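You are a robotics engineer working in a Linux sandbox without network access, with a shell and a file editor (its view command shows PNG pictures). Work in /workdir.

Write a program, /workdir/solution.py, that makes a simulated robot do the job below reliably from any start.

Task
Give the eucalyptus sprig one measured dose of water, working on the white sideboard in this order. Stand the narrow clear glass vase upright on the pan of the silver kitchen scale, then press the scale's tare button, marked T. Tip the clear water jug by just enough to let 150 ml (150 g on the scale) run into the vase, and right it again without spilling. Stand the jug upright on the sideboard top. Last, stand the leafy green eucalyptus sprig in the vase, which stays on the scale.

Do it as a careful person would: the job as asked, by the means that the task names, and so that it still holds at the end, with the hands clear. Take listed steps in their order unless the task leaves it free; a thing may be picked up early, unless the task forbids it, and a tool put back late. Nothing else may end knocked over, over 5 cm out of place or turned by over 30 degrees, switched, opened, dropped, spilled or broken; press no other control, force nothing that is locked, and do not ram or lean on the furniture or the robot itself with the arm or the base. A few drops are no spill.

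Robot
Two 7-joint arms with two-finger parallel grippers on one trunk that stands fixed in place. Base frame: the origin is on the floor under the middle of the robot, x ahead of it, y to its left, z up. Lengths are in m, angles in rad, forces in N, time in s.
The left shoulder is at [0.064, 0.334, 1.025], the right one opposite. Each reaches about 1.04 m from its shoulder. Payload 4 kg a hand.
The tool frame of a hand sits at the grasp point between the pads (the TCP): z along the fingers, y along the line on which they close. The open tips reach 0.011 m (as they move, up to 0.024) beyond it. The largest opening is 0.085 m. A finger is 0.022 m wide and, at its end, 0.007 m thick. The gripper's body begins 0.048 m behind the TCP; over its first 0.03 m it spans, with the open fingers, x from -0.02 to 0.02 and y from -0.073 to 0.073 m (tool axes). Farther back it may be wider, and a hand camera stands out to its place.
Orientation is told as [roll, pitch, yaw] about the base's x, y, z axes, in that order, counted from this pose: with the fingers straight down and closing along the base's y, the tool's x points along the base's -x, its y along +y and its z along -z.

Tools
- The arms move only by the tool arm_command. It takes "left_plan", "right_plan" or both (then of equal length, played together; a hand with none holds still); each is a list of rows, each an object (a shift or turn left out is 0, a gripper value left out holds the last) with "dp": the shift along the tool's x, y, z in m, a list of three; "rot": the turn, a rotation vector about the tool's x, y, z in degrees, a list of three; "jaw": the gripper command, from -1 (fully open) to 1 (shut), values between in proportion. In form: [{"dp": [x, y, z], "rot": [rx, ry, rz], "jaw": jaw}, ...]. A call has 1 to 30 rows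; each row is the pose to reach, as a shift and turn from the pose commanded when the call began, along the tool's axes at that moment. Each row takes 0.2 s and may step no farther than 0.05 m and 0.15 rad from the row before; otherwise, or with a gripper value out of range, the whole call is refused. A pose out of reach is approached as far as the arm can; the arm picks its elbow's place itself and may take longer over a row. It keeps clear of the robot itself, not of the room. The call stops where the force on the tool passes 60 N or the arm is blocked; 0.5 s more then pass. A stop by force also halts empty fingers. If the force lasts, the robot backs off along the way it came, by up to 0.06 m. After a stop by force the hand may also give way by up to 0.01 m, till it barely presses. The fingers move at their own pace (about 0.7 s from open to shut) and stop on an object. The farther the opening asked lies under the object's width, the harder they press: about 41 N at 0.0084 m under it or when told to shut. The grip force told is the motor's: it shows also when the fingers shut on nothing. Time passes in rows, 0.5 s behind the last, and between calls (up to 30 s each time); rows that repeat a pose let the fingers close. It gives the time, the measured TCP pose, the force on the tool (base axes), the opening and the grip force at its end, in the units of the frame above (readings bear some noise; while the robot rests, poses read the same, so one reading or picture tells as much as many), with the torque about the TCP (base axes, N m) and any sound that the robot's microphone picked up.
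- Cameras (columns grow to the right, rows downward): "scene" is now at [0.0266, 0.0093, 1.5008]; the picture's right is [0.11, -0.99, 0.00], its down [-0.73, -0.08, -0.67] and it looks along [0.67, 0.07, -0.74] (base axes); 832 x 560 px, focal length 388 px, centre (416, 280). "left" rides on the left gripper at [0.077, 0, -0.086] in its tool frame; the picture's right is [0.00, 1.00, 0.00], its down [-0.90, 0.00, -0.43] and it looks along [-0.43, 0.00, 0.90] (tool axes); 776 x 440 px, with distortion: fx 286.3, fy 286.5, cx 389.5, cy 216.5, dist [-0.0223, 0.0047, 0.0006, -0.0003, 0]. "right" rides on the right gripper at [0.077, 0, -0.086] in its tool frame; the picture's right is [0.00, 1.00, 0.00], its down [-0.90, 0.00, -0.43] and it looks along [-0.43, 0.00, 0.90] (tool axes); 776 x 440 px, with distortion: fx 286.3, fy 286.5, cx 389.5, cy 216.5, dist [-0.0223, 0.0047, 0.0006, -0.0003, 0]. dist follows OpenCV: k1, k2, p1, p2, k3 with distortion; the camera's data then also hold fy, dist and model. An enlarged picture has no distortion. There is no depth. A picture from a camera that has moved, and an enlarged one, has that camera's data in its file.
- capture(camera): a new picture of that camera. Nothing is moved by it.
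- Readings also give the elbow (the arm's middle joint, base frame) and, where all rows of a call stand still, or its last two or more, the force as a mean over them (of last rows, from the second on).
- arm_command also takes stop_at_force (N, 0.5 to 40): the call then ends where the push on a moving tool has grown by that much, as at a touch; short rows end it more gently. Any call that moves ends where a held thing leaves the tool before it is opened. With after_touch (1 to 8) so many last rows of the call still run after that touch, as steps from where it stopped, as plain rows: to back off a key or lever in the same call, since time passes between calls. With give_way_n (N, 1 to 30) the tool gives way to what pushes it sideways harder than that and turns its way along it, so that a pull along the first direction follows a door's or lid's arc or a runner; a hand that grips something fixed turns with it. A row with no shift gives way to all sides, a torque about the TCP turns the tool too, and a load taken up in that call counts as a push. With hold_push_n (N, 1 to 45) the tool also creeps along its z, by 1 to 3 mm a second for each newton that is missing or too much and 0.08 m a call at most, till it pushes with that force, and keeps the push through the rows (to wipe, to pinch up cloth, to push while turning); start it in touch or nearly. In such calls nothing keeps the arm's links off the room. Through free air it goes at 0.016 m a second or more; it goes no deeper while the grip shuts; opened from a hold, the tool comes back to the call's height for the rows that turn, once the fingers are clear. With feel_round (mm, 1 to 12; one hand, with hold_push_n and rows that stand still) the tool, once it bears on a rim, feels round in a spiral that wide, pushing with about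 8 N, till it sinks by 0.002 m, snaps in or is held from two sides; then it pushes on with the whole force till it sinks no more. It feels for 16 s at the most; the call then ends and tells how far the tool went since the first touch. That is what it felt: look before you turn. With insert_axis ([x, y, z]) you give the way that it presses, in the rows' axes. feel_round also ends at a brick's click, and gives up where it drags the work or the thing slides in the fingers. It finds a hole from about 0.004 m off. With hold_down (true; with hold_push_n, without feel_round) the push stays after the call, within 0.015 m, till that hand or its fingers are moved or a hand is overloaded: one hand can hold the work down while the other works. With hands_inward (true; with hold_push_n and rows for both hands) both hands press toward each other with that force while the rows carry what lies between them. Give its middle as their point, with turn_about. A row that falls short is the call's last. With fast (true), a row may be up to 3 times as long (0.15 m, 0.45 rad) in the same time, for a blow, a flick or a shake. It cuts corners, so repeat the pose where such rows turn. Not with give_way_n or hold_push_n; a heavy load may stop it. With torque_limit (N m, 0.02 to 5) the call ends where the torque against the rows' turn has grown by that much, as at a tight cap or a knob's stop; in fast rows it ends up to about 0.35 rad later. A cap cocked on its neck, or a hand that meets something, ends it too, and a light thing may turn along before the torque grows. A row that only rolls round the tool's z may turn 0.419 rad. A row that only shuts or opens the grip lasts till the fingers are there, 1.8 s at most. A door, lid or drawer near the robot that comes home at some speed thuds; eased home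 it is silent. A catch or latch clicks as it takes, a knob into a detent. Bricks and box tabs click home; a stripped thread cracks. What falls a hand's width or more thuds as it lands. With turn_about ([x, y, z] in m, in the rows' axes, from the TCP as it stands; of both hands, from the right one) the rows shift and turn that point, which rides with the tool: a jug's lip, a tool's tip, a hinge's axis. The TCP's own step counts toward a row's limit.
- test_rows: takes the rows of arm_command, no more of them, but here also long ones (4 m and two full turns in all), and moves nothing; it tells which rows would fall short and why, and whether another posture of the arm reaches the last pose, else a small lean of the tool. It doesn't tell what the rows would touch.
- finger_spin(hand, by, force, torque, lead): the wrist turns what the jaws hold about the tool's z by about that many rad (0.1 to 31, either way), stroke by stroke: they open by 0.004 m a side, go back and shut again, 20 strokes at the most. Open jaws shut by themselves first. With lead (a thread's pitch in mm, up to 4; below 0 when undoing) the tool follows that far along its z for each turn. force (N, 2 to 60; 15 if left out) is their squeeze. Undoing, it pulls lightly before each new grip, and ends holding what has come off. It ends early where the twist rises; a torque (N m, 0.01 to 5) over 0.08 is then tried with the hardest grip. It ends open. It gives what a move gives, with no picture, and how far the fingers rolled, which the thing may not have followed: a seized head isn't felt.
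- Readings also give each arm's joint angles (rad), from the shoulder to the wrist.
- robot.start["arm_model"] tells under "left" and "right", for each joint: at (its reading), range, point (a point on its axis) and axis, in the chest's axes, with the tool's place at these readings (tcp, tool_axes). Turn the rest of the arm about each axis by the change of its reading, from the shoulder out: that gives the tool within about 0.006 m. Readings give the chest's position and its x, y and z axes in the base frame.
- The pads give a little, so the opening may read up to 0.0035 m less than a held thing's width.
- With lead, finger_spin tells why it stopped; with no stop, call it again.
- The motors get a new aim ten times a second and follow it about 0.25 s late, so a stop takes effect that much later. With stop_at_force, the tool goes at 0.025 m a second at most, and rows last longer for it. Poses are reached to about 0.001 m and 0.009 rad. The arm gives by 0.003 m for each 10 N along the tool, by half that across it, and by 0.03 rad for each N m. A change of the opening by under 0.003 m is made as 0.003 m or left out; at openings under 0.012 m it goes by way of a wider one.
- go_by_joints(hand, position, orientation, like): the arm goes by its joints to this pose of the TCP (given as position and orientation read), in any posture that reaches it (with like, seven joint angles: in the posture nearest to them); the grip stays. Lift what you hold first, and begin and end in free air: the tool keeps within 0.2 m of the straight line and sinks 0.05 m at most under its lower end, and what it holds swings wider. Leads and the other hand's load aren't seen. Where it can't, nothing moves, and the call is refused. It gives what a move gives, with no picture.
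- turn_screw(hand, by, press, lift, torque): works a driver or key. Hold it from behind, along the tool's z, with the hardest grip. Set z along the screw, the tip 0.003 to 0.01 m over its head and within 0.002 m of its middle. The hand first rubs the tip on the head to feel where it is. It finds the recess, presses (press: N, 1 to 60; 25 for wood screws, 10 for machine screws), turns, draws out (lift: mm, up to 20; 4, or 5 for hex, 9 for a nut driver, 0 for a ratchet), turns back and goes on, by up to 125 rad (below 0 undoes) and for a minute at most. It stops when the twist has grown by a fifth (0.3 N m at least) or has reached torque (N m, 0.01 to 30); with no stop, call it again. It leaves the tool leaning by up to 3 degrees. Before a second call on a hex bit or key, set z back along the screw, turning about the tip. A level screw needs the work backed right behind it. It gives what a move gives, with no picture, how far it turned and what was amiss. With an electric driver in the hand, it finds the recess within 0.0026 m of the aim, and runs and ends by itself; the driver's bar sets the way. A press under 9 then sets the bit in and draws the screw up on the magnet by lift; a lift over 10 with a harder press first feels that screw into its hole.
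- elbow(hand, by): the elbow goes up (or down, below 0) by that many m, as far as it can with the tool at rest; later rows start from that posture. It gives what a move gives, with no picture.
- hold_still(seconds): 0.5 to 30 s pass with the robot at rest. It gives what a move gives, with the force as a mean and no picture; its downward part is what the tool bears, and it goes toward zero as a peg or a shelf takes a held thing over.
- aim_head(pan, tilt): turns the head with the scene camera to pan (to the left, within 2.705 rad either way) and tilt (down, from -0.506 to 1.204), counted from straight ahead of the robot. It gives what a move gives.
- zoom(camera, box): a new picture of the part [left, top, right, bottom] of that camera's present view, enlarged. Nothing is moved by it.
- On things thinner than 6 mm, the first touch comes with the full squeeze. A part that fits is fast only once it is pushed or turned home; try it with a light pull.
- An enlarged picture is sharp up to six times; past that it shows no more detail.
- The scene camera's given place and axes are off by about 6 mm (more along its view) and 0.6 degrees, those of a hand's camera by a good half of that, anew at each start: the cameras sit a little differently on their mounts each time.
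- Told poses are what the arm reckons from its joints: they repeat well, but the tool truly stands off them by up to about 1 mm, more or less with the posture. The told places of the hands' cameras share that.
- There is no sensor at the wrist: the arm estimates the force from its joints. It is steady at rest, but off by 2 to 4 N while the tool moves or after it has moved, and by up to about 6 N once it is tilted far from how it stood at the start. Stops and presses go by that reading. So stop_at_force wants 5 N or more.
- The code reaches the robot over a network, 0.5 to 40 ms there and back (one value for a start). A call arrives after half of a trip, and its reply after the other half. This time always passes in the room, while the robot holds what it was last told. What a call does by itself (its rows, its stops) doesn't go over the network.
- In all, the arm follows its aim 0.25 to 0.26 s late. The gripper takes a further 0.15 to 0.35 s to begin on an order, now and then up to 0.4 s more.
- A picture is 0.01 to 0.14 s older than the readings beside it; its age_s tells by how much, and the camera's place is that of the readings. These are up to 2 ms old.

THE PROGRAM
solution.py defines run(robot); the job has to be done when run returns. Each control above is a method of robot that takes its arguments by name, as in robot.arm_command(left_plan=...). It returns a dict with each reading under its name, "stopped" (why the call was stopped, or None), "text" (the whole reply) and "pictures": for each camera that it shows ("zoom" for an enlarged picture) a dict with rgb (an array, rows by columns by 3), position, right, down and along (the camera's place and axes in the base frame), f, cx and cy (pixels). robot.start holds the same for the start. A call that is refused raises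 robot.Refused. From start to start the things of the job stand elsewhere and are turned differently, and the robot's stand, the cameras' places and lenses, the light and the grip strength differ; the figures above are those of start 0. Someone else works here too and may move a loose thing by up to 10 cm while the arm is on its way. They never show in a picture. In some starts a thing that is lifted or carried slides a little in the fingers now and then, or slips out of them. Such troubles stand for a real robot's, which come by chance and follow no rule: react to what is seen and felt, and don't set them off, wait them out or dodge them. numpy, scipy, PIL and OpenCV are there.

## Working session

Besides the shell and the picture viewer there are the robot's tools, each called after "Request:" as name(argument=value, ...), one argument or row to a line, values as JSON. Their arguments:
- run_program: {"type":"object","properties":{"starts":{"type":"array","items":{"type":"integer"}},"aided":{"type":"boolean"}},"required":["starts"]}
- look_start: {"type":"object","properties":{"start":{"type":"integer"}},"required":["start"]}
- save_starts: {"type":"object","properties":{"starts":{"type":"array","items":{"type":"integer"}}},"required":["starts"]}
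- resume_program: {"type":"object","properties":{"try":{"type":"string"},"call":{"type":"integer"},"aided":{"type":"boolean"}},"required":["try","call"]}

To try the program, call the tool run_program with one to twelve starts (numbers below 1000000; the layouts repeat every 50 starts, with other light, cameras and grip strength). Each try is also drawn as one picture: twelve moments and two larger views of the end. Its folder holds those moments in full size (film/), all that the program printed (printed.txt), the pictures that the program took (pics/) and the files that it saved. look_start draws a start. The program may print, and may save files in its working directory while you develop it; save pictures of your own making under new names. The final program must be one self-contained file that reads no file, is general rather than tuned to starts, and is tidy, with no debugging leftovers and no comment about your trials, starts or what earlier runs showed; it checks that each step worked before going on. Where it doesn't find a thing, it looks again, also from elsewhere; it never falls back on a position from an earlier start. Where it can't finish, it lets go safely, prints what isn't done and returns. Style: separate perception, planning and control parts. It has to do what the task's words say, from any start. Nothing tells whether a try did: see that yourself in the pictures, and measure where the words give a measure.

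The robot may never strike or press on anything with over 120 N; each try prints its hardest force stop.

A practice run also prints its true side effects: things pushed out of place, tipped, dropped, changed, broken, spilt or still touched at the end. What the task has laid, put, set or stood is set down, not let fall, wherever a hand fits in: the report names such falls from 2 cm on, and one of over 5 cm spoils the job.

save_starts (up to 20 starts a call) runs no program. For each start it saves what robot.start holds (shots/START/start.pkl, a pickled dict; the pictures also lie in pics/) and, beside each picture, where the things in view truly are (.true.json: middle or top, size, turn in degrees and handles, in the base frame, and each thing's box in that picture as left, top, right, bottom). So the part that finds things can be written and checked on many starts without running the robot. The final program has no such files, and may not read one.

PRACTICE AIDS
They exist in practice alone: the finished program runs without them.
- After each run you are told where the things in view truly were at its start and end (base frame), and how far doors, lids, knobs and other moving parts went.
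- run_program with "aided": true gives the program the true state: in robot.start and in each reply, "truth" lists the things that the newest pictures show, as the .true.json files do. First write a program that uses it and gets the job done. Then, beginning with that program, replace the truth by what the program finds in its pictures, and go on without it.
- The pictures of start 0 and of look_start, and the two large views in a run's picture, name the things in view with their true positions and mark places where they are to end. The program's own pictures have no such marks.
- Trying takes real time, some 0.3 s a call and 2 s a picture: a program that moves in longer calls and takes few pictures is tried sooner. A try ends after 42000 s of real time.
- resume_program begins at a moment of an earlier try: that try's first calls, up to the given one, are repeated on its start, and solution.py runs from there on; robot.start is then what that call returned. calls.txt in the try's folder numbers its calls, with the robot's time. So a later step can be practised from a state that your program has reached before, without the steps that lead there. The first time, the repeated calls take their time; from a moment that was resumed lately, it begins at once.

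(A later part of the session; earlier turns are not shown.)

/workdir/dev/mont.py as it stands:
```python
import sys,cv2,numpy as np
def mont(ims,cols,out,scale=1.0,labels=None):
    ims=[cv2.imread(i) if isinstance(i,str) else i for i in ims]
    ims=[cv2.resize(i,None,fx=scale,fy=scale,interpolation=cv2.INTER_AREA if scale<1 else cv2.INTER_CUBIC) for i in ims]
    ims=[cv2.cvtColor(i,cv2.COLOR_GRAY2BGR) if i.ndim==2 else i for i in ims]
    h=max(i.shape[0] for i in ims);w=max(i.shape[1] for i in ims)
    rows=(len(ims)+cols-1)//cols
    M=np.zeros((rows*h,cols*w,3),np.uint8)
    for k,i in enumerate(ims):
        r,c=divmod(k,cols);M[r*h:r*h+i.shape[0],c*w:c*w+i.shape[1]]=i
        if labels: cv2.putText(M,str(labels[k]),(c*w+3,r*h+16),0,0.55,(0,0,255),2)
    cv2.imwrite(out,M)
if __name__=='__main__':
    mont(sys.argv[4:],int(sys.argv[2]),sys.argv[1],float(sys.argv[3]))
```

View /workdir/dev/v/a.png

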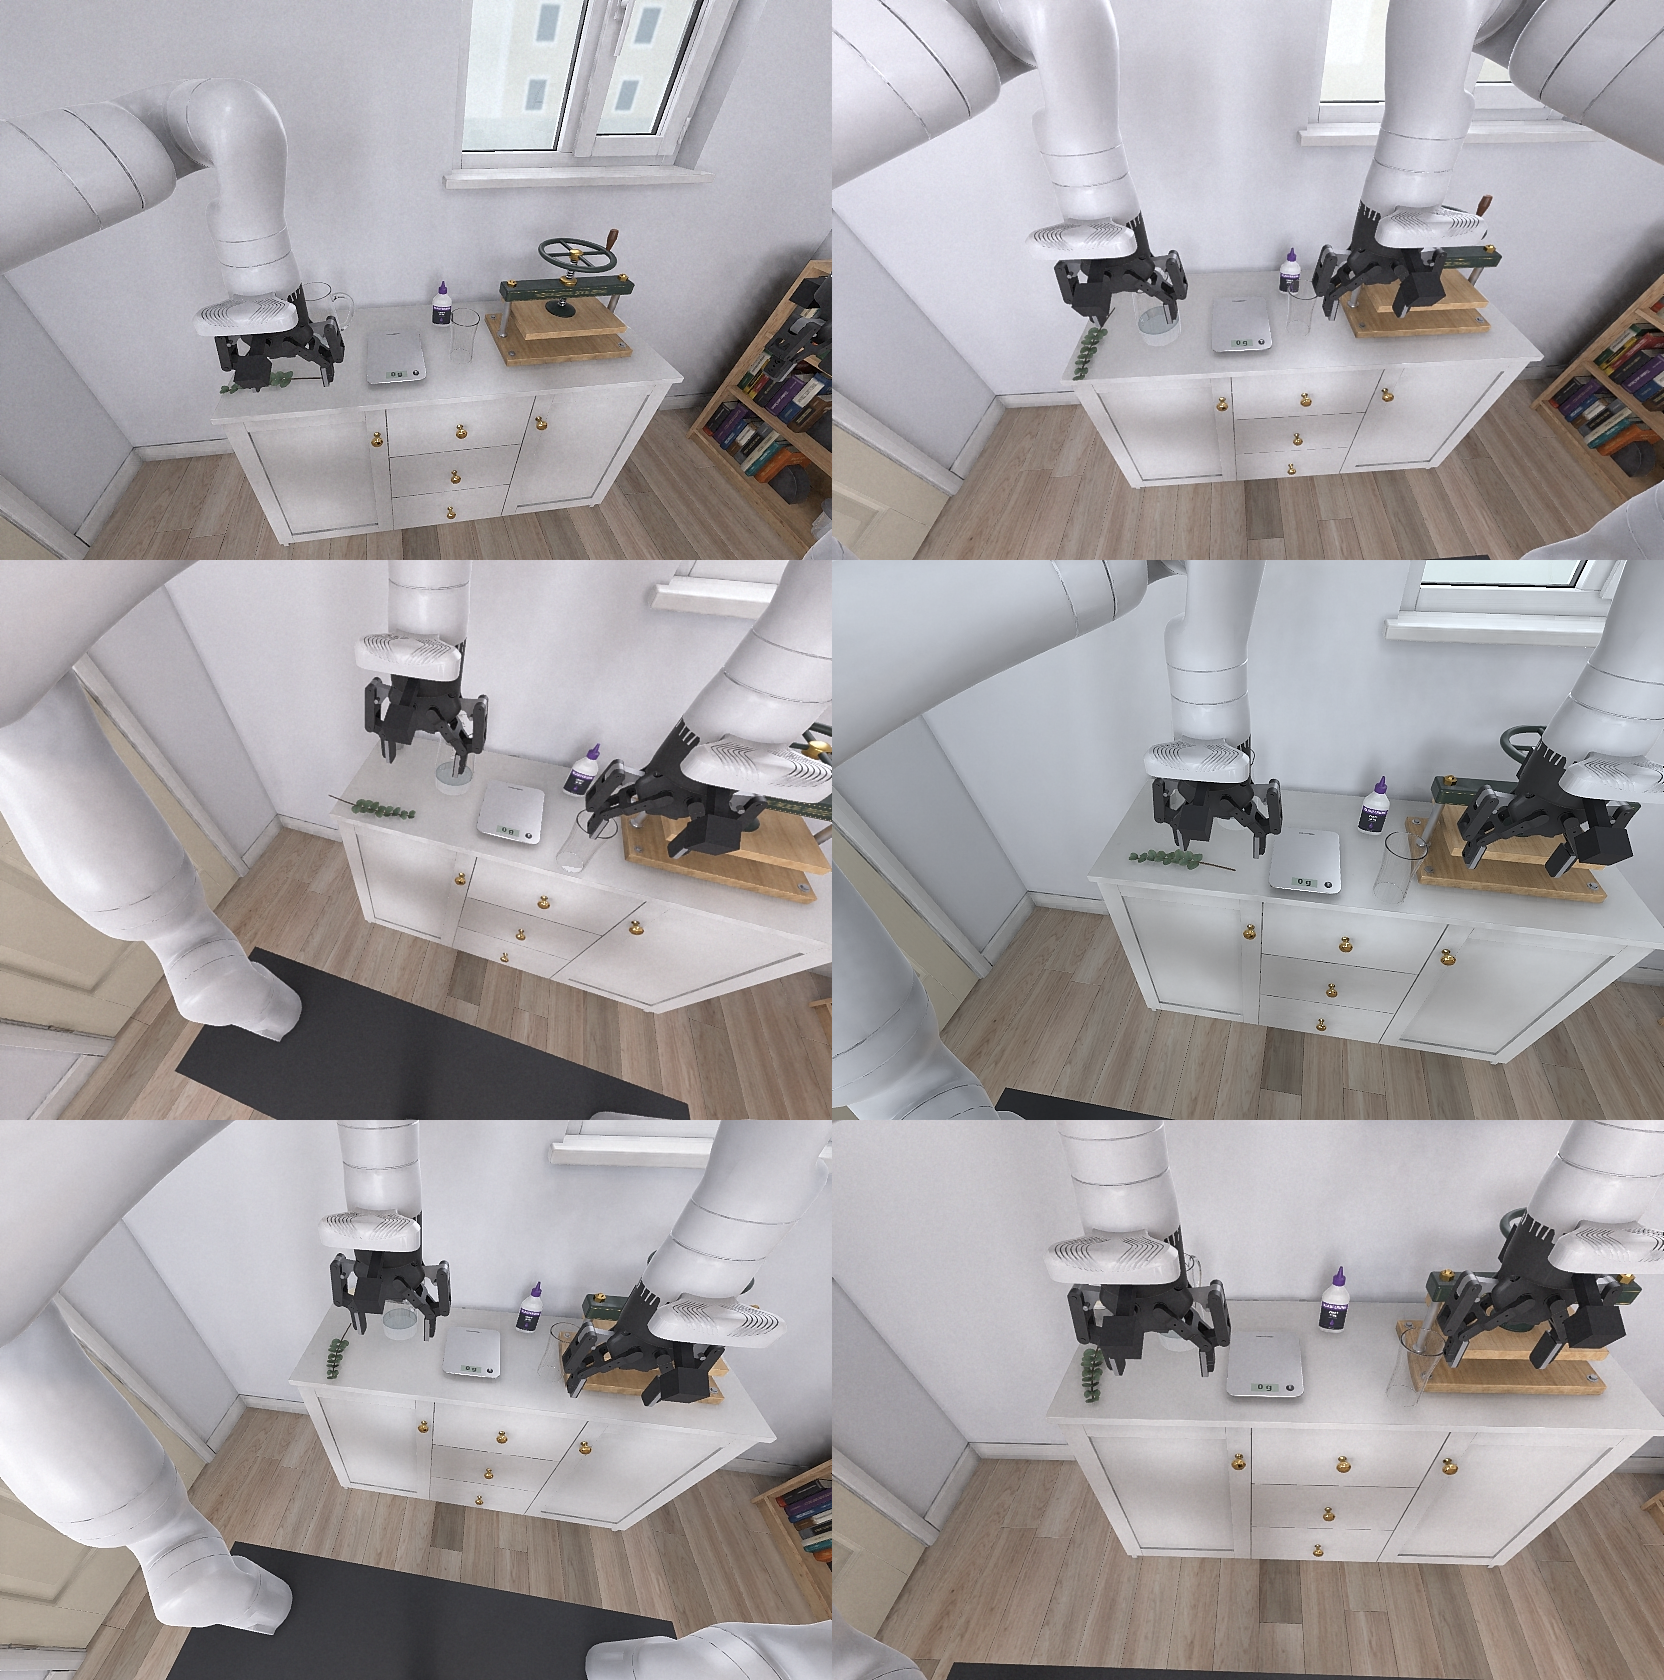

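```bash
cd /workdir; cat > dev/base.py <<'E'
import numpy as np, cv2, pickle, time, os, json
from scipy.spatial.transform import Rotation as Rot
R0=np.diag([-1.,1,-1])
def rpy2R(r): return Rot.from_euler('xyz',r).as_matrix()@R0
def R2rpy(R): return Rot.from_matrix(R@R0.T).as_euler('xyz')
def unit(v): v=np.asarray(v,float); return v/np.linalg.norm(v)
def frame(z,x):
    z=unit(z); x=np.asarray(x,float); x=unit(x-z*(x@z)); return np.column_stack([x,np.cross(z,x),z])
class B:
    def __init__(s,robot): s.r=robot; s.st=dict(robot.start); s.n=0
    def up(s,d):
        s.st.update(d); return d
    def pose(s,h): return np.array(s.st[h+'_position']),rpy2R(s.st[h+'_orientation'])
    def move(s,h,p=None,R=None,jaw=None,step=0.04,astep=0.13,**kw):
        p0,Ra=s.pose(h)
        p=p0 if p is None else np.array(p,float); R=Ra if R is None else R
        rv=Rot.from_matrix(Ra.T@R).as_rotvec()
        n=max(1,int(np.ceil(max(np.linalg.norm(p-p0)/step,np.linalg.norm(rv)/astep))))
        P=[(p0+(p-p0)*k/n,Ra@Rot.from_rotvec(rv*k/n).as_matrix()) for k in range(1,n+1)]
        for i in range(0,n,30):
            pc,Rc=s.pose(h)
            rows=[{'dp':(Rc.T@(q-pc)).tolist(),'rot':np.degrees(Rot.from_matrix(Rc.T@Q).as_rotvec()).tolist()} for q,Q in P[i:i+30]]
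            if jaw is not None:
                for r in rows: r['jaw']=jaw
            d=s.up(s.r.arm_command(**{h+'_plan':rows},**kw))
            if d['stopped']: print('STOPPED',d['stopped']); break
        return d
    def save(s,name,pic):
        pickle.dump(pic,open(name+'.pkl','wb'))
def proj(c,P):
    d=np.asarray(P,float)-c['position']; z=d@c['along']
    return np.stack([c['cx']+c['f']*(d@c['right'])/z,c['cy']+c['f']*(d@c['down'])/z],-1)
E
cat dev/base.py - > solution.py <<'E'
def run(robot):
    b=B(robot)
    print(os.getcwd(), dir(robot))
    T={t['name']:t for t in robot.start['truth']} if isinstance(robot.start['truth'],list) else robot.start['truth']
    print(T)
    t=time.time()
    d=b.move('left',[0.3,0.55,1.2]); print(d['text']); print(d.keys(), d['pictures'].keys(), time.time()-t)
    d=b.move('right',[0.3,-0.58,1.2])
    for pan,tilt in ((1.2,0.4),(-1.2,0.4),(0.05,0.68)):
        d=b.up(robot.aim_head(pan=pan,tilt=tilt)); print(d['text'], d['pictures'].keys())
        t=time.time(); d=robot.capture(camera='scene'); print(d['text'],time.time()-t)
        b.save('scene%d'%(pan*10),d['pictures']['scene'])
    c=d['pictures']['scene']
    for n,w in (('glass vase',70),('water jug',90),('eucalyptus sprig',70),('kitchen scale tare button',60)):
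        u,v=proj(c,T[n]['centre'])
        t=time.time(); d=robot.zoom(camera='scene',box=[int(u-w),int(v-w*.67),int(u+w),int(v+w*.67)]); print(d['text'],time.time()-t, d['pictures']['zoom']['rgb'].shape)
        b.save('zoom_'+n.split()[-1],d['pictures']['zoom'])
E
```

```text
(no output)
```

Request:
run_program(
  starts=[1],
  aided=true,
)

```text
start 1: the program ran to its end; ended at 12 s after 12 calls; force stops 0; side effects: none; picture: runs/003_start1/film.png
truly, at the start (base frame, m): glass vase middle [0.735, -0.222, 0.9], turned -7.0 degrees; kitchen scale pan top [0.778, -0.022, 0.838], turned -90.0 degrees; kitchen scale tare button middle [0.674, -0.077, 0.839], slid to -0.0 (shut 0.0, open 0.002); water jug middle [0.84, 0.18, 0.925], turned -80.0 degrees; sideboard top top [0.812, -0.2, 0.82], turned -90.0 degrees; eucalyptus sprig middle [0.695, 0.319, 0.828], turned 85.0 degrees
truly, at the end (base frame, m): glass vase middle [0.735, -0.222, 0.9], turned -7.0 degrees; kitchen scale pan top [0.778, -0.022, 0.838], turned -90.0 degrees; kitchen scale tare button middle [0.674, -0.077, 0.839], slid to -0.0 (shut 0.0, open 0.002); water jug middle [0.84, 0.18, 0.925], turned -80.0 degrees; sideboard top top [0.812, -0.2, 0.82], turned -90.0 degrees; eucalyptus sprig middle [0.695, 0.319, 0.828], turned 85.0 degrees
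truly, parts that move: kitchen scale tare button slides from 0 (shut) to 2 (open) mm: -0 at the start, -0 to -0 on the way, -0 at the end
ft_joint angles: [1.389, -0.649, 1.079, 1.344, 0.644, 2.044, 3.063]
left_elbow: [0.0228, 0.5779, 1.3629]
right_position: [0.2998, -0.5802, 1.2002]
right_orientation: [-0.001, 0.0, 0.002]
right_force: [-0.7, -0.9, -3.5]
right_ft_torque: [0.09, -0.24, -0.02]
right_gripper_width: 0.0851
right_gripper_force: 0.0
right_joint angles: [-0.661, 0.087, 0.171, 1.272, -0.014, 1.78, -2.313]
right_elbow: [0.0871, -0.3582, 1.4441]
chest position: [0.0, 0.0, 1.0249]
chest axes: [[1.0, 0.0, 0.0], [0.0, 1.0, 0.0], [0.0, 0.0, 1.0]]
head pan, tilt: [1.199, 0.398] dict_keys([])
taken 0.6282186508178711
time: 9.6
left_position: [0.3003, 0.55, 1.2007]
left_orientation: [0.0, -0.002, -0.001]
left_force: [1.1, 1.7, -0.9]
left_ft_torque: [-0.25, 0.33, -0.08]
left_gripper_width: 0.0851
left_gripper_force: 0.0
left_joint angles: [1.389, -0.649, 1.079, 1.346, 0.644, 2.044, 3.063]
left_elbow: [0.0228, 0.5779, 1.3629]
right_position: [0.2998, -0.5802, 1.2002]
right_orientation: [-0.001, 0.0, 0.002]
right_force: [-0.8, -1.2, -3.6]
right_ft_torque: [0.12, -0.25, -0.02]
right_gripper_width: 0.0851
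right_gripper_force: 0.0
right_joint angles: [-0.661, 0.087, 0.171, 1.272, -0.014, 1.78, -2.313]
right_elbow: [0.0871, -0.3582, 1.4441]
chest position: [0.0, 0.0, 1.0249]
chest axes: [[1.0, 0.0, 0.0], [0.0, 1.0, 0.0], [0.0, 0.0, 1.0]]
head pan, tilt: [-1.201, 0.398] dict_keys([])
taken 0.6680452823638916
time: 11.4
left_position: [0.3002, 0.55, 1.2007]
left_orientation: [0.0, -0.002, 0.0]
left_force: [1.0, 1.9, -1.0]
left_ft_torque: [-0.28, 0.32, -0.08]
left_gripper_width: 0.0851
left_gripper_force: 0.1
left_joint angles: [1.389, -0.649, 1.079, 1.344, 0.644, 2.044, 3.063]
left_elbow: [0.0228, 0.5779, 1.3629]
right_position: [0.2998, -0.5802, 1.2002]
right_orientation: [-0.001, 0.0, 0.002]
right_force: [-0.9, -0.9, -3.2]
right_ft_torque: [0.08, -0.28, -0.05]
right_gripper_width: 0.0851
right_gripper_force: 0.0
right_joint angles: [-0.661, 0.087, 0.171, 1.272, -0.014, 1.78, -2.313]
right_elbow: [0.0871, -0.3582, 1.4441]
chest position: [0.0, 0.0, 1.0249]
chest axes: [[1.0, 0.0, 0.0], [0.0, 1.0, 0.0], [0.0, 0.0, 1.0]]
head pan, tilt: [0.051, 0.679] dict_keys([])
taken 0.5642392635345459
5.94 times; it has an f, cx and cy of its own 0.5139241218566895 (560, 832, 3)
4.62 times; it has an f, cx and cy of its own 0.43342113494873047 (560, 832, 3)
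5.94 times; it has an f, cx and cy of its own 0.4205477237701416 (560, 832, 3)
6.93 times; it has an f, cx and cy of its own 0.4004526138305664 (560, 832, 3)
```

```bash
cd /workdir; ls -R runs/003_start1 | head -70; head -c 3500 runs/003_start1/printed.txt; cat runs/003_start1/calls.txt; cd runs/003_start1/pics; python3 /workdir/dev/mont.py /workdir/dev/v/a.png 2 1 *.png
```

```text
runs/003_start1:
calls.txt
film
film.png
pics
printed.txt
scene-12.pkl
scene0.pkl
scene12.pkl
solution.py
zoom_button.pkl
zoom_jug.pkl
zoom_sprig.pkl
zoom_vase.pkl

runs/003_start1/film:
00_0s.png
01_0s.png
02_5s.png
03_5s.png
04_7s.png
05_7s.png
06_10s.png
07_10s.png
08_11s.png
09_11s.png
10_12s.png
11_12s.png

runs/003_start1/pics:
000_left.json
000_left.png
000_right.json
000_right.png
000_scene.json
000_scene.png
005_scene.json
005_scene.png
007_scene.json
007_scene.png
009_scene.json
009_scene.png
010_zoom.json
010_zoom.png
011_zoom.json
011_zoom.png
012_zoom.json
012_zoom.png
013_zoom.json
013_zoom.png
/workdir/runs/003_start1 ['Refused', '__class__', '__copy__', '__deepcopy__', '__delattr__', '__dict__', '__dir__', '__doc__', '__eq__', '__firstlineno__', '__format__', '__ge__', '__getattr__', '__getattribute__', '__getstate__', '__gt__', '__hash__', '__init__', '__init_subclass__', '__le__', '__lt__', '__module__', '__ne__', '__new__', '__reduce__', '__reduce_ex__', '__repr__', '__setattr__', '__sizeof__', '__static_attributes__', '__str__', '__subclasshook__', '__weakref__', '_answer', '_n', 'start']
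{'glass vase': {'name': 'glass vase', 'centre': [0.735, -0.222, 0.9], 'size': [0.085, 0.085, 0.16], 'yaw': -7.0, 'tilt': 0, 'foot_top_z': [0.82, 0.98]}, 'kitchen scale pan': {'name': 'kitchen scale pan', 'top': [0.778, -0.022, 0.838], 'size': [0.146, 0.14], 'yaw': -90.0}, 'kitchen scale tare button': {'name': 'kitchen scale tare button', 'centre': [0.674, -0.077, 0.839], 'handles': [[0.674, -0.077, 0.841]], 'moves': 'slides', 'axis': [0.0, 0.0, -1.0], 'now': -0.0, 'shut_open': [0.0, 0.002]}, 'water jug': {'name': 'water jug', 'centre': [0.84, 0.18, 0.925], 'size': [0.175, 0.119, 0.21], 'yaw': -80.0, 'tilt': 0, 'foot_top_z': [0.82, 1.03], 'handles': [[0.854, 0.101, 0.954]]}, 'sideboard top': {'name': 'sideboard top', 'top': [0.812, -0.2, 0.82], 'size': [1.24, 0.428], 'yaw': -90.0}, 'eucalyptus sprig': {'name': 'eucalyptus sprig', 'centre': [0.695, 0.319, 0.828], 'size': [0.273, 0.083, 0.016], 'yaw': 85.0, 'tilt': 0, 'foot_top_z': [0.819, 0.836]}}
time: 4.4
left_position: [0.3001, 0.5501, 1.2007]
left_orientation: [0.0, -0.002, 0.0]
left_force: [0.9, 1.8, -0.5]
left_ft_torque: [-0.3, 0.33, -0.06]
left_gripper_width: 0.0851
left_gripper_force: 0.1
left_joint angles: [1.388, -0.649, 1.079, 1.344, 0.644, 2.044, 3.061]
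left_elbow: [0.0228, 0.5779, 1.3629]
right_position: [0.2962, -0.5887, 1.1917]
right_orientation: [-0.001, 0.0, 0.002]
right_force: [0.2, -0.5, 1.1]
right_ft_torque: [0.01, -0.03, -0.01]
right_gripper_width: 0.0851
right_gripper_force: 0.0
right_joint angles: [-0.677, 0.094, 0.18, 1.295, -0.016, 1.752, -2.286]
right_elbow: [0.088, -0.3599, 1.444]
left joints allow a turn about the tool's z of: [0.0, -6.283]
chest position: [0.0, 0.0, 1.0249]
chest axes: [[1.0, 0.0, 0.0], [0.0, 1.0, 0.0], [0.0, 0.0, 1.0]]
head pan, tilt: [-0.112, 0.532]
dict_keys(['stopped', 'text', 'time', 'left_position', 'left_orientation', 'left_force', 'left_ft_torque', 'left_gripper_width', 'left_gripper_force', 'left_joint angles', 'left_elbow', 'right_position', 'right_orientation', 'right_force', 'right_ft_torque', 'right_gripper_width', 'right_gripper_force', 'right_joint angles', 'right_elbow', "left joints allow a turn about the tool's z of", 'chest position', 'chest axes', 'head pan, tilt', 'truth', 'pictures']) dict_keys([]) 3.3724169731140137
time: 7.0
left_position: [0.3003, 0.55, 1.2007]
left_orientation: [0.0, -0.002, -0.001]
left_force: [1.0, 1.9, -1.0]
left_ft_torque: [-0.28, 0.31, -0.08]
left_gripper_width: 0.0851
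left_gripper_force: 0.0
left_joint angles: [1.389, -0.649, 1.079, 1.344, 0.644, 2.044, 3.063]
left_elbow: [0.0228, 0.5779, 1.3629]
right_position: [0.2998, -0.5802, 1.2002]
right_orientation: [-0.001, 0.0, 0.002]
right_force: [-0.7, -0.9, -3.5]
right_ft_torque: [0.09, -0.24, -0.02]
right_gripper_width: 0.0851
right_gripper_force: 0.0
right_joint angles: [-0.661, 0.087, 0.171, 1.272, -0.014, 1.78, -2.313]
right_elbow: [0.0871, -0.3582, 1.4441]
chest position: [0.0, 0.0, 1.0249]
chest axes: [[1.0, 0.0, 0.0], [0.0, 1.0, 0.0], [0.0, 0.1 4.4 s arm_command
2 5.1 s arm_command
3 7.0 s aim_head
4 7.0 s capture
5 9.6 s aim_head
6 9.6 s capture
7 11.4 s aim_head
8 11.4 s capture
9 11.5 s zoom
10 11.5 s zoom
11 11.5 s zoom
12 11.5 s zoom
```

View /workdir/dev/v/a.png

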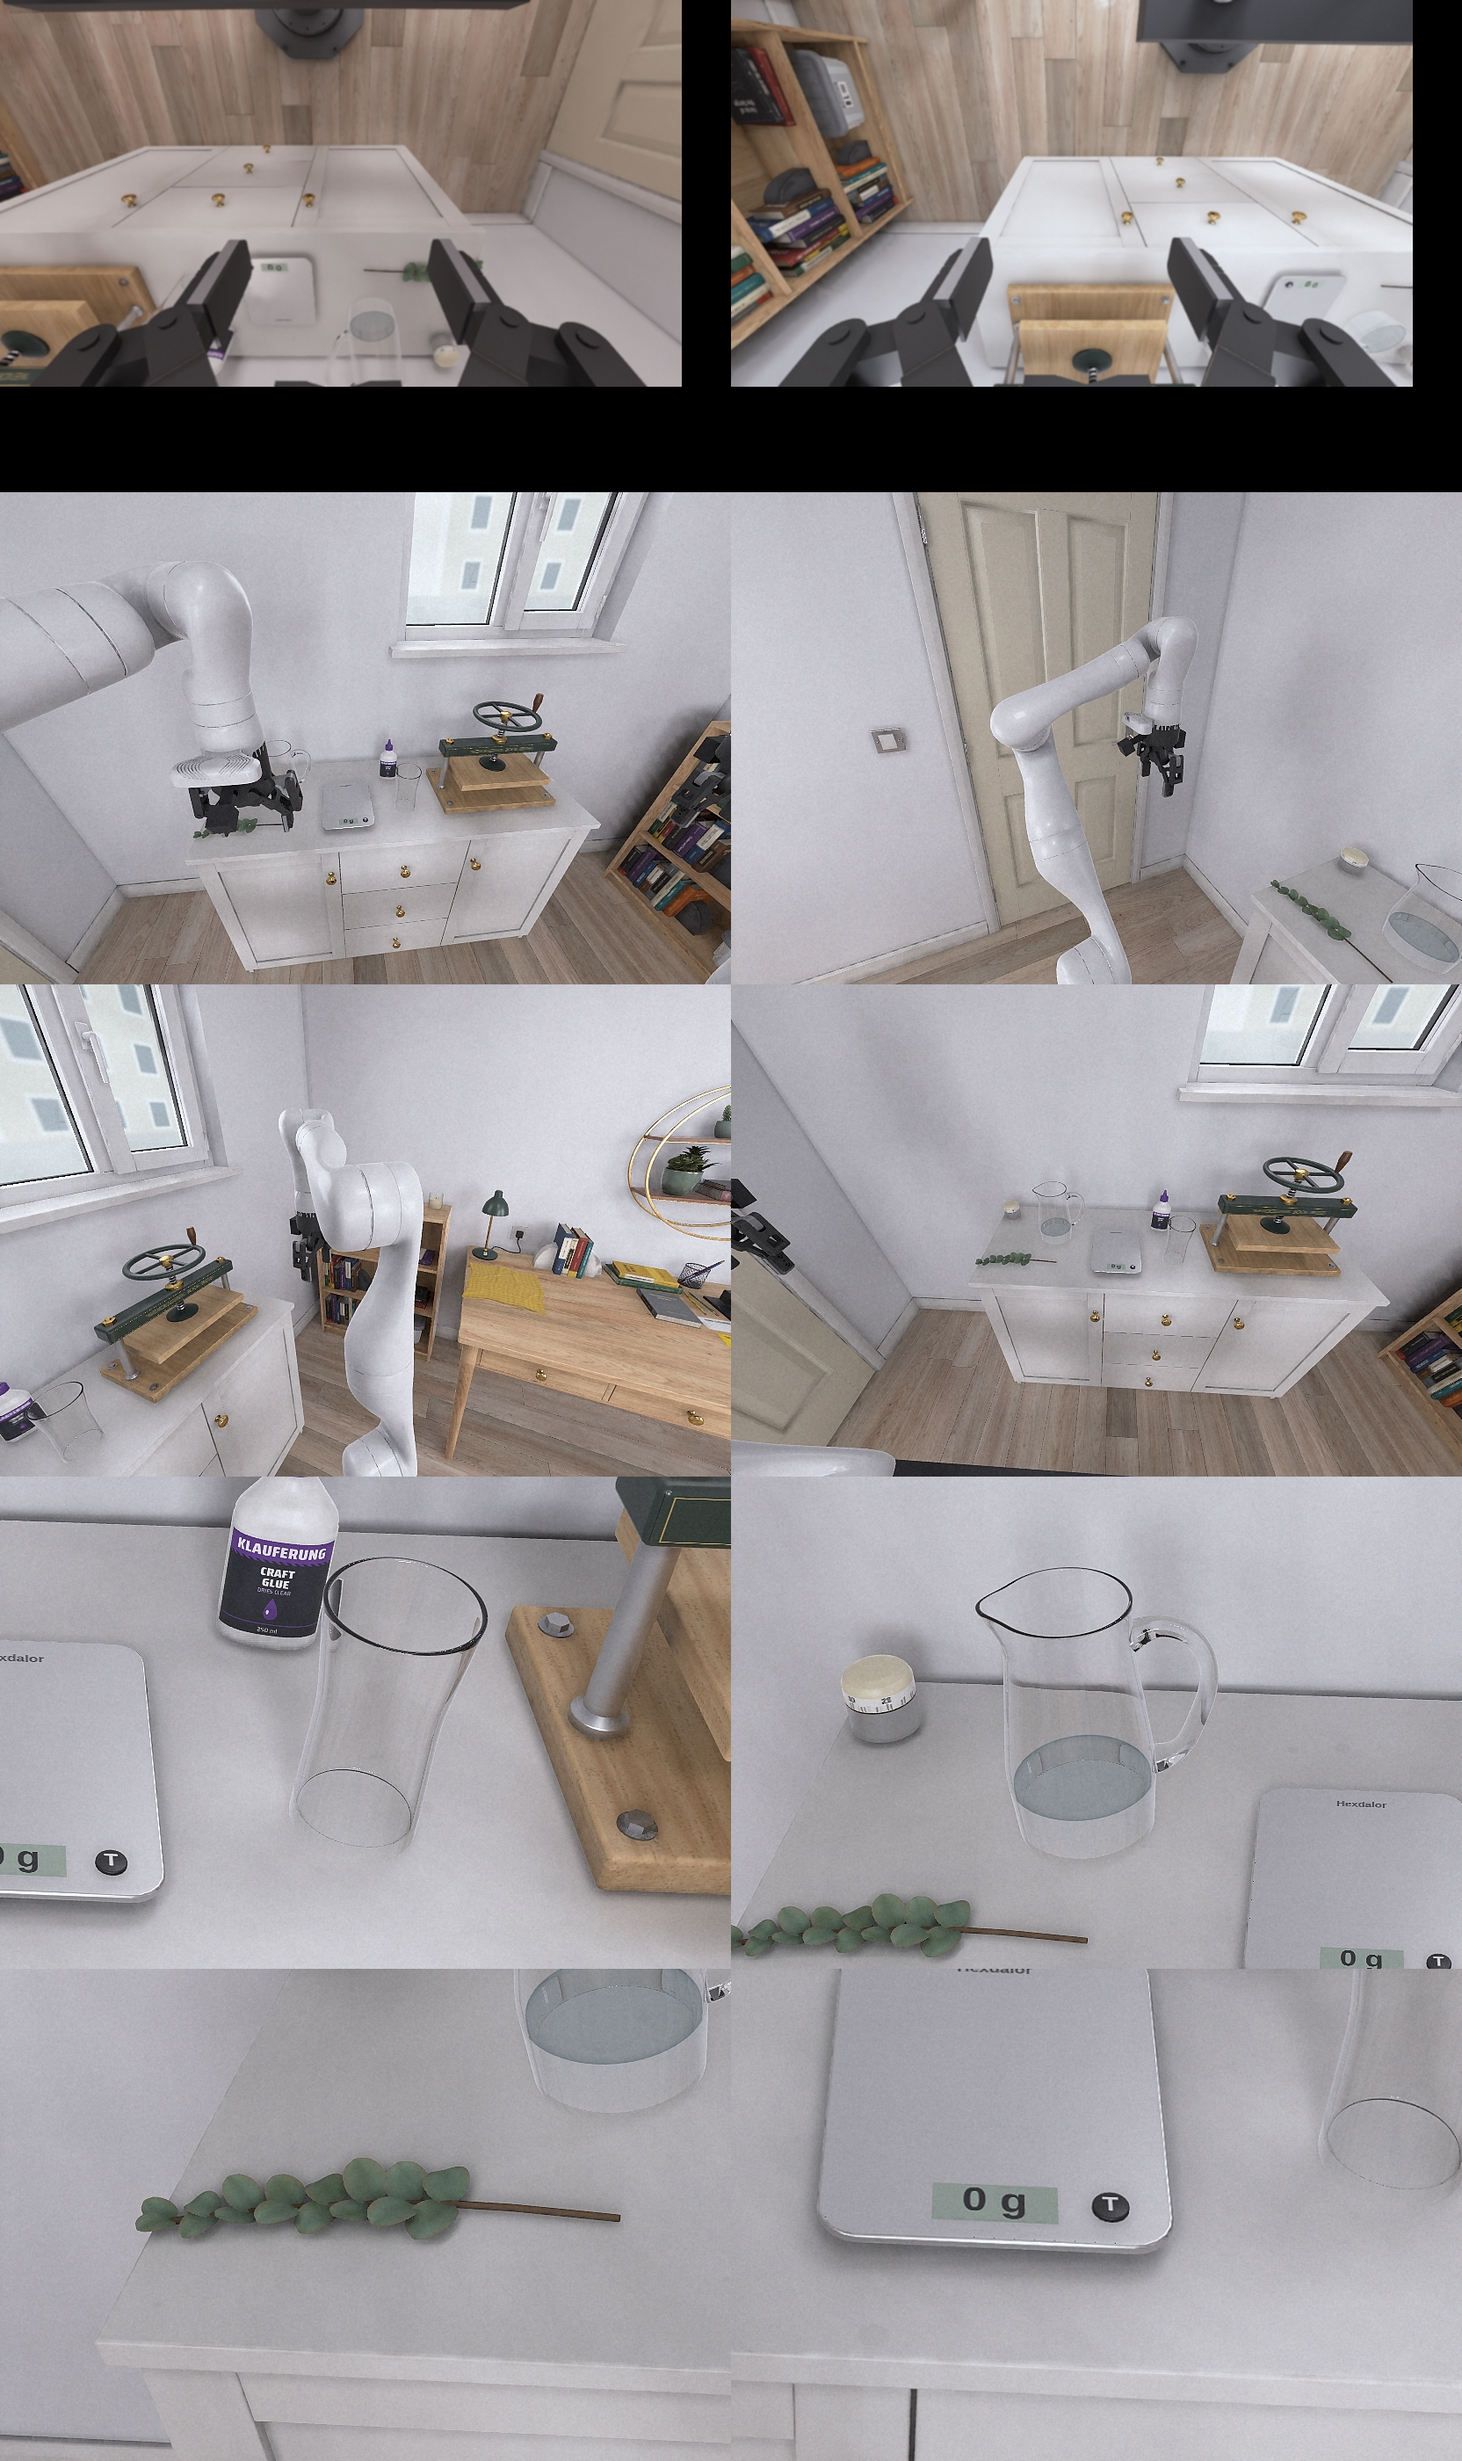

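```bash
cd /workdir; cat >> dev/base.py <<'E'
def rotm(axis,a):
    x,y,z=axis; K=np.array([[0,-z,y],[z,0,-x],[-y,x,0]]); return np.eye(3)+np.sin(a)*K+(1-np.cos(a))*K@K
class Kin:
    def __init__(s,start,h):
        m=start['arm_model'][h]; C=np.array(start['chest axes']).T; o=np.array(start['chest position'])
        s.at=np.array(m['at']); s.rng=np.array(m['range']); s.pt=np.array(m['point'])@C.T+o
        s.ax=np.array([unit(a) for a in m['axis']])@C.T; s.tcp=C@np.array(m['tcp'])+o; s.R=C@np.array(m['tool_axes']).T
    def fk(s,q):
        R=np.eye(3); t=np.zeros(3); P=[];A=[]
        for i in range(7):
            P.append(R@s.pt[i]+t); A.append(R@s.ax[i])
            Q=rotm(s.ax[i],q[i]-s.at[i]); t=t+R@(s.pt[i]-Q@s.pt[i]); R=R@Q
        return R@s.tcp+t,R@s.R,np.array(P),np.array(A)
    def ik(s,p,R,q0,it=80,margin=0.05):
        q=np.array(q0,float)
        for _ in range(it):
            x,Q,P,A=s.fk(q)
            e=np.r_[p-x,0.3*Rot.from_matrix(R@Q.T).as_rotvec()]
            if np.linalg.norm(e)<3e-4: return q
            J=np.vstack([np.cross(A,x-P).T,0.3*A.T])
            dq=J.T@np.linalg.solve(J@J.T+4e-4*np.eye(6),e)
            dq*=min(1,0.3/np.abs(dq).max())
            q=np.clip(q+dq,s.rng[:,0]+margin,s.rng[:,1]-margin)
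        return None
def aim(az,down,roll=0):
    az,down,roll=np.radians([az,down,roll])
    z=np.array([np.cos(az)*np.cos(down),np.sin(az)*np.cos(down),-np.sin(down)])
    x=np.array([np.cos(az)*np.sin(down),np.sin(az)*np.sin(down),np.cos(down)])
    return frame(z,x)@rotm([0,0,1],roll)
def go(b,h,p,R,seed=None):
    k=Kin(b.r.start,h); q=k.ik(np.array(p,float),R,seed if seed is not None else [0,0.3,0,2.0,0,-0.6,0])
    print('ik',None if q is None else q.round(2))
    kw={} if q is None else {'like':q.tolist()}
    d=b.up(b.r.go_by_joints(hand=h,position=list(map(float,p)),orientation=R2rpy(R).tolist(),**kw))
    print('go',h,d['stopped'],d['time'],d[h+'_position'],d[h+'_orientation'],d[h+'_joint angles']); return d
def zoom_at(b,cam,P,size,name):
    c=b.r.capture(camera=cam)['pictures'][cam]; b.save(name+'_full',c)
    u,v=proj(c,P); w=size/2*c['f']/((np.array(P)-c['position'])@c['along']); H,W=c['rgb'].shape[:2]
    d=b.r.zoom(camera=cam,box=[max(0,int(u-w*W/H)),max(0,int(v-w)),min(W,int(u+w*W/H)),min(H,int(v+w))]); print(d['text'])
    b.save(name,d['pictures']['zoom']); return d
E
cat dev/base.py - > solution.py <<'E'
def run(robot):
    b=B(robot)
    T={t['name']:t for t in robot.start['truth']}
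    J=np.array(T['water jug']['centre']); V=np.array(T['glass vase']['centre']); S=np.array(T['eucalyptus sprig']['centre'])
    go(b,'left',[0.55,0.15,1.05],aim(10,10))
    R=aim(10,0); b.move('left',J-0.2*R[:,2]+[0,0,-0.035],R)
    zoom_at(b,'left',J,0.28,'jug_side')
    R=aim(10,45); b.move('left',J+[-0.05,0,0.2],R)
    zoom_at(b,'left',J+[0,0,0.1],0.2,'jug_top')
    b.move('left',[0.6,0.3,1.1],aim(0,45))
    b.move('left',S+[0,0,0.16],aim(-5,65))
    zoom_at(b,'left',S,0.18,'sprig_top')
    b.move('left',S+[-0.16,0,0.02],aim(-5,0))
    zoom_at(b,'left',S,0.18,'sprig_side')
    b.move('left',[0.5,0.45,1.05],aim(0,20))
    go(b,'right',[0.55,-0.3,1.05],aim(0,10))
    R=aim(0,0); b.move('right',V-0.18*R[:,2]+[0,0,-0.04],R)
    zoom_at(b,'right',V,0.22,'vase_side')
    b.move('right',[0.55,-0.2,1.08],aim(30,10))
    b.move('right',[0.76,0.0,1.05],aim(60,15))
    zoom_at(b,'right',J,0.25,'jug_handle')
    print(b.st['right_joint angles'])
E
```

```text
(no output)
```

Request:
run_program(
  starts=[1],
  aided=true,
)

```text
start 1: the program crashed; ended at 24 s after 16 calls; force stops 0; side effects: none; picture: runs/004_start1/film.png
truly, at the start (base frame, m): glass vase middle [0.735, -0.222, 0.9], turned -7.0 degrees; kitchen scale pan top [0.778, -0.022, 0.838], turned -90.0 degrees; kitchen scale tare button middle [0.674, -0.077, 0.839], slid to -0.0 (shut 0.0, open 0.002); water jug middle [0.84, 0.18, 0.925], turned -80.0 degrees; sideboard top top [0.812, -0.2, 0.82], turned -90.0 degrees; eucalyptus sprig middle [0.695, 0.319, 0.828], turned 85.0 degrees
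truly, at the end (base frame, m): glass vase middle [0.735, -0.222, 0.9], turned -7.0 degrees; kitchen scale pan top [0.778, -0.022, 0.838], turned -90.0 degrees; kitchen scale tare button middle [0.674, -0.077, 0.839], slid to -0.0 (shut 0.0, open 0.002); water jug middle [0.84, 0.18, 0.925], turned -80.0 degrees; sideboard top top [0.812, -0.2, 0.82], turned -90.0 degrees; eucalyptus sprig middle [0.695, 0.319, 0.828], turned 85.0 degrees; dial middle [0.96, 0.408, 0.868], turned to 0.0 degrees (shut 0.0, open 355.0); kitchen timer middle [0.96, 0.408, 0.837], turned -180.0 degrees; kitchen scale middle [0.76, -0.022, 0.829], turned -90.0 degrees
truly, parts that move: kitchen scale tare button slides from 0 (shut) to 2 (open) mm: -0 at the start, -0 to -0 on the way, -0 at the end; dial turns from 0 (shut) to 355 (open) degrees: 0 at the start, 0 to 0 on the way, 0 at the end; top sideboard drawer slides from 0 (shut) to 328 (open) mm: 0 at the start, 0 to 0 on the way, 0 at the end
ik [ 0.79  0.48 -0.12  2.31 -1.14 -1.29  0.35]
go left None 9.5 [0.5502, 0.1501, 1.0501] [0.019, 1.396, -2.948] [0.789, 0.48, -0.122, 2.313, -1.143, -1.288, 0.346]
1.49 times; it has an f, cx and cy of its own
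1.67 times; it has an f, cx and cy of its own
2.29 times; it has an f, cx and cy of its own
1.96 times; it has an f, cx and cy of its own
ik None
Traceback (most recent call last):
  File "solution.py", line 88, in run
    go(b,'right',[0.55,-0.3,1.05],aim(0,10))
    ~~^^^^^^^^^^^^^^^^^^^^^^^^^^^^^^^^^^^^^^
  File "solution.py", line 66, in go
    d=b.up(b.r.go_by_joints(hand=h,position=list(map(float,p)),orientation=R2rpy(R).tolist(),**kw))
           ~~~~~~~~~~~~~~~~^^^^^^^^^^^^^^^^^^^^^^^^^^^^^^^^^^^^^^^^^^^^^^^^^^^^^^^^^^^^^^^^^^^^^^^
Refused: it found no way there; nothing moved
```

```bash
cd /workdir/runs/004_start1/pics; python3 /workdir/dev/mont.py /workdir/dev/v/a.png 2 1 *zoom.png
```

```text
(no output)
```

View /workdir/dev/v/a.png

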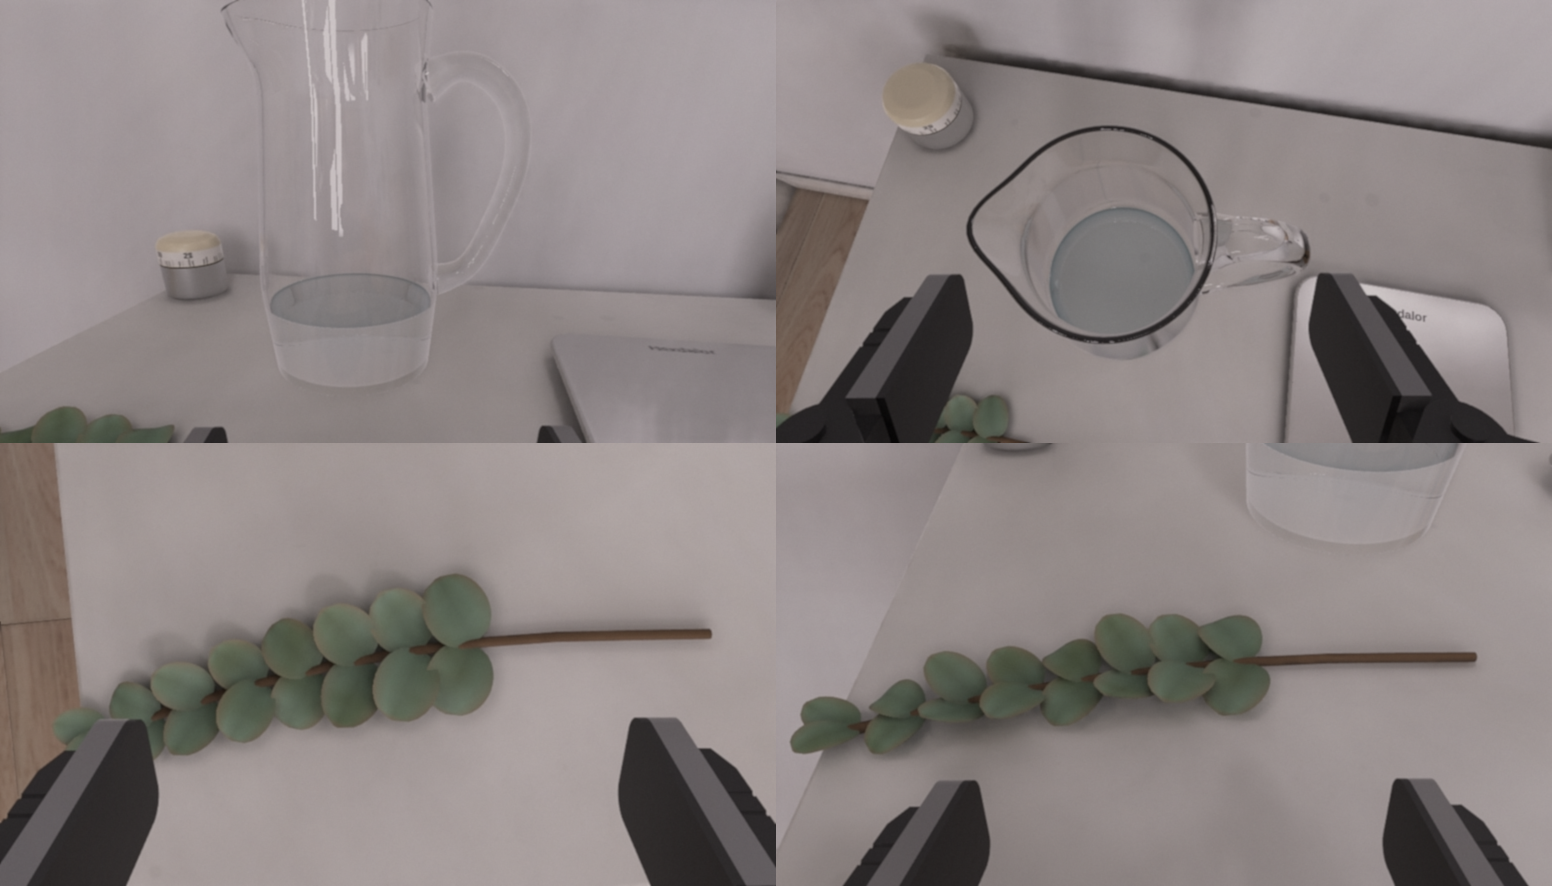

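```bash
cd /workdir; cat > dev/rect.py <<'E'
import sys; sys.path.insert(0,'/workdir/dev')
from base import *
from mont import mont
def projd(c,P):
    d=np.asarray(P,float)-c['position']; z=d@c['along']; x=(d@c['right'])/z; y=(d@c['down'])/z
    if 'dist' in c and c['dist'] is not None:
        k1,k2,p1,p2,k3=c['dist']; r=x*x+y*y; g=1+k1*r+k2*r*r+k3*r**3
        x,y=x*g+2*p1*x*y+p2*(r+2*x*x),y*g+p1*(r+2*y*y)+2*p2*x*y
    return np.stack([c['cx']+c['f']*x,c['cy']+c.get('fy',c['f'])*y],-1)
def rect(c,o,u,v,ur,vr,res=0.00025,grid=0.01,stretch=True):
    a=np.arange(ur[0],ur[1],res); b=np.arange(vr[1],vr[0],-res)
    P=np.asarray(o)+a[None,:,None]*np.asarray(u)+b[:,None,None]*np.asarray(v)
    m=projd(c,P).astype(np.float32)-0.5
    im=cv2.remap(c['rgb'][...,::-1],m[...,0],m[...,1],cv2.INTER_CUBIC)
    if stretch:
        lo,hi=np.percentile(im[im>0],[8,99]); im=np.clip((im-lo)*255./(hi-lo),0,255).astype(np.uint8)
    if grid:
        for x in np.arange(np.ceil(ur[0]/grid),ur[1]/grid):
            X=int((x*grid-ur[0])/res)
            if x%2==0: cv2.putText(im,'%d'%round(x*grid*1000),(X-10,12),0,0.4,(0,0,255),1)
            for y in np.arange(np.ceil(vr[0]/grid),vr[1]/grid):
                Y=int((vr[1]-y*grid)/res); cv2.circle(im,(X,Y),1,(0,0,255) if (x%5==0 or y%5==0) else (255,0,0),-1)
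                if y%2==0: cv2.putText(im,'%d'%round(y*grid*1000),(0,Y+4),0,0.4,(0,0,255),1)
    return im
L=lambda f: pickle.load(open(f,'rb'))
E
python3 - <<'E'
import sys; sys.path.insert(0,'dev')
from rect import *
y=np.radians(-80); h=np.array([np.cos(y),np.sin(y),0]); n=np.array([-h[1],h[0],0]); J=np.array([.84,.18,.82])
r='runs/004_start1/'
a=rect(L(r+'jug_side.pkl'),J,h,[0,0,1],(-.1,.1),(-.02,.22))
b=rect(L(r+'jug_top.pkl'),J+[0,0,.21],h,n,(-.1,.1),(-.08,.08))
mont([a,b],2,'dev/v/a.png')
y=np.radians(85); h=np.array([np.cos(y),np.sin(y),0]); n=np.array([-h[1],h[0],0]); S=np.array([.695,.319,.824])
a=rect(L(r+'sprig_top.pkl'),S,h,n,(-.16,.16),(-.06,.06))
b=rect(L(r+'sprig_side.pkl'),S,h,n,(-.16,.16),(-.06,.06))
mont([a,b],1,'dev/v/b.png')
print({k:v for k,v in L(r+'sprig_top.pkl').items() if k!='rgb'})
print({k:v for k,v in L(r+'sprig_top_full.pkl').items() if k!='rgb'})
E
```

```text
{'position': array([0.7285, 0.3149, 1.0992]), 'right': array([-0.0933, -0.9956,  0.0041]), 'down': array([-0.9955,  0.0934,  0.011 ]), 'along': array([-0.0113, -0.0031, -0.9999]), 'f': 656.5, 'cx': 394.7, 'cy': 147.1, 'age_s': 0.088}
{'position': array([0.7285, 0.3149, 1.0992]), 'right': array([-0.0933, -0.9956,  0.0041]), 'down': array([-0.9955,  0.0934,  0.011 ]), 'along': array([-0.0113, -0.0031, -0.9999]), 'f': 286.3, 'cx': 389.5, 'cy': 216.5, 'fy': 286.5, 'dist': array([-0.0223,  0.0047,  0.0006, -0.0003,  0.    ]), 'model': 'radial', 'age_s': 0.111}
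```

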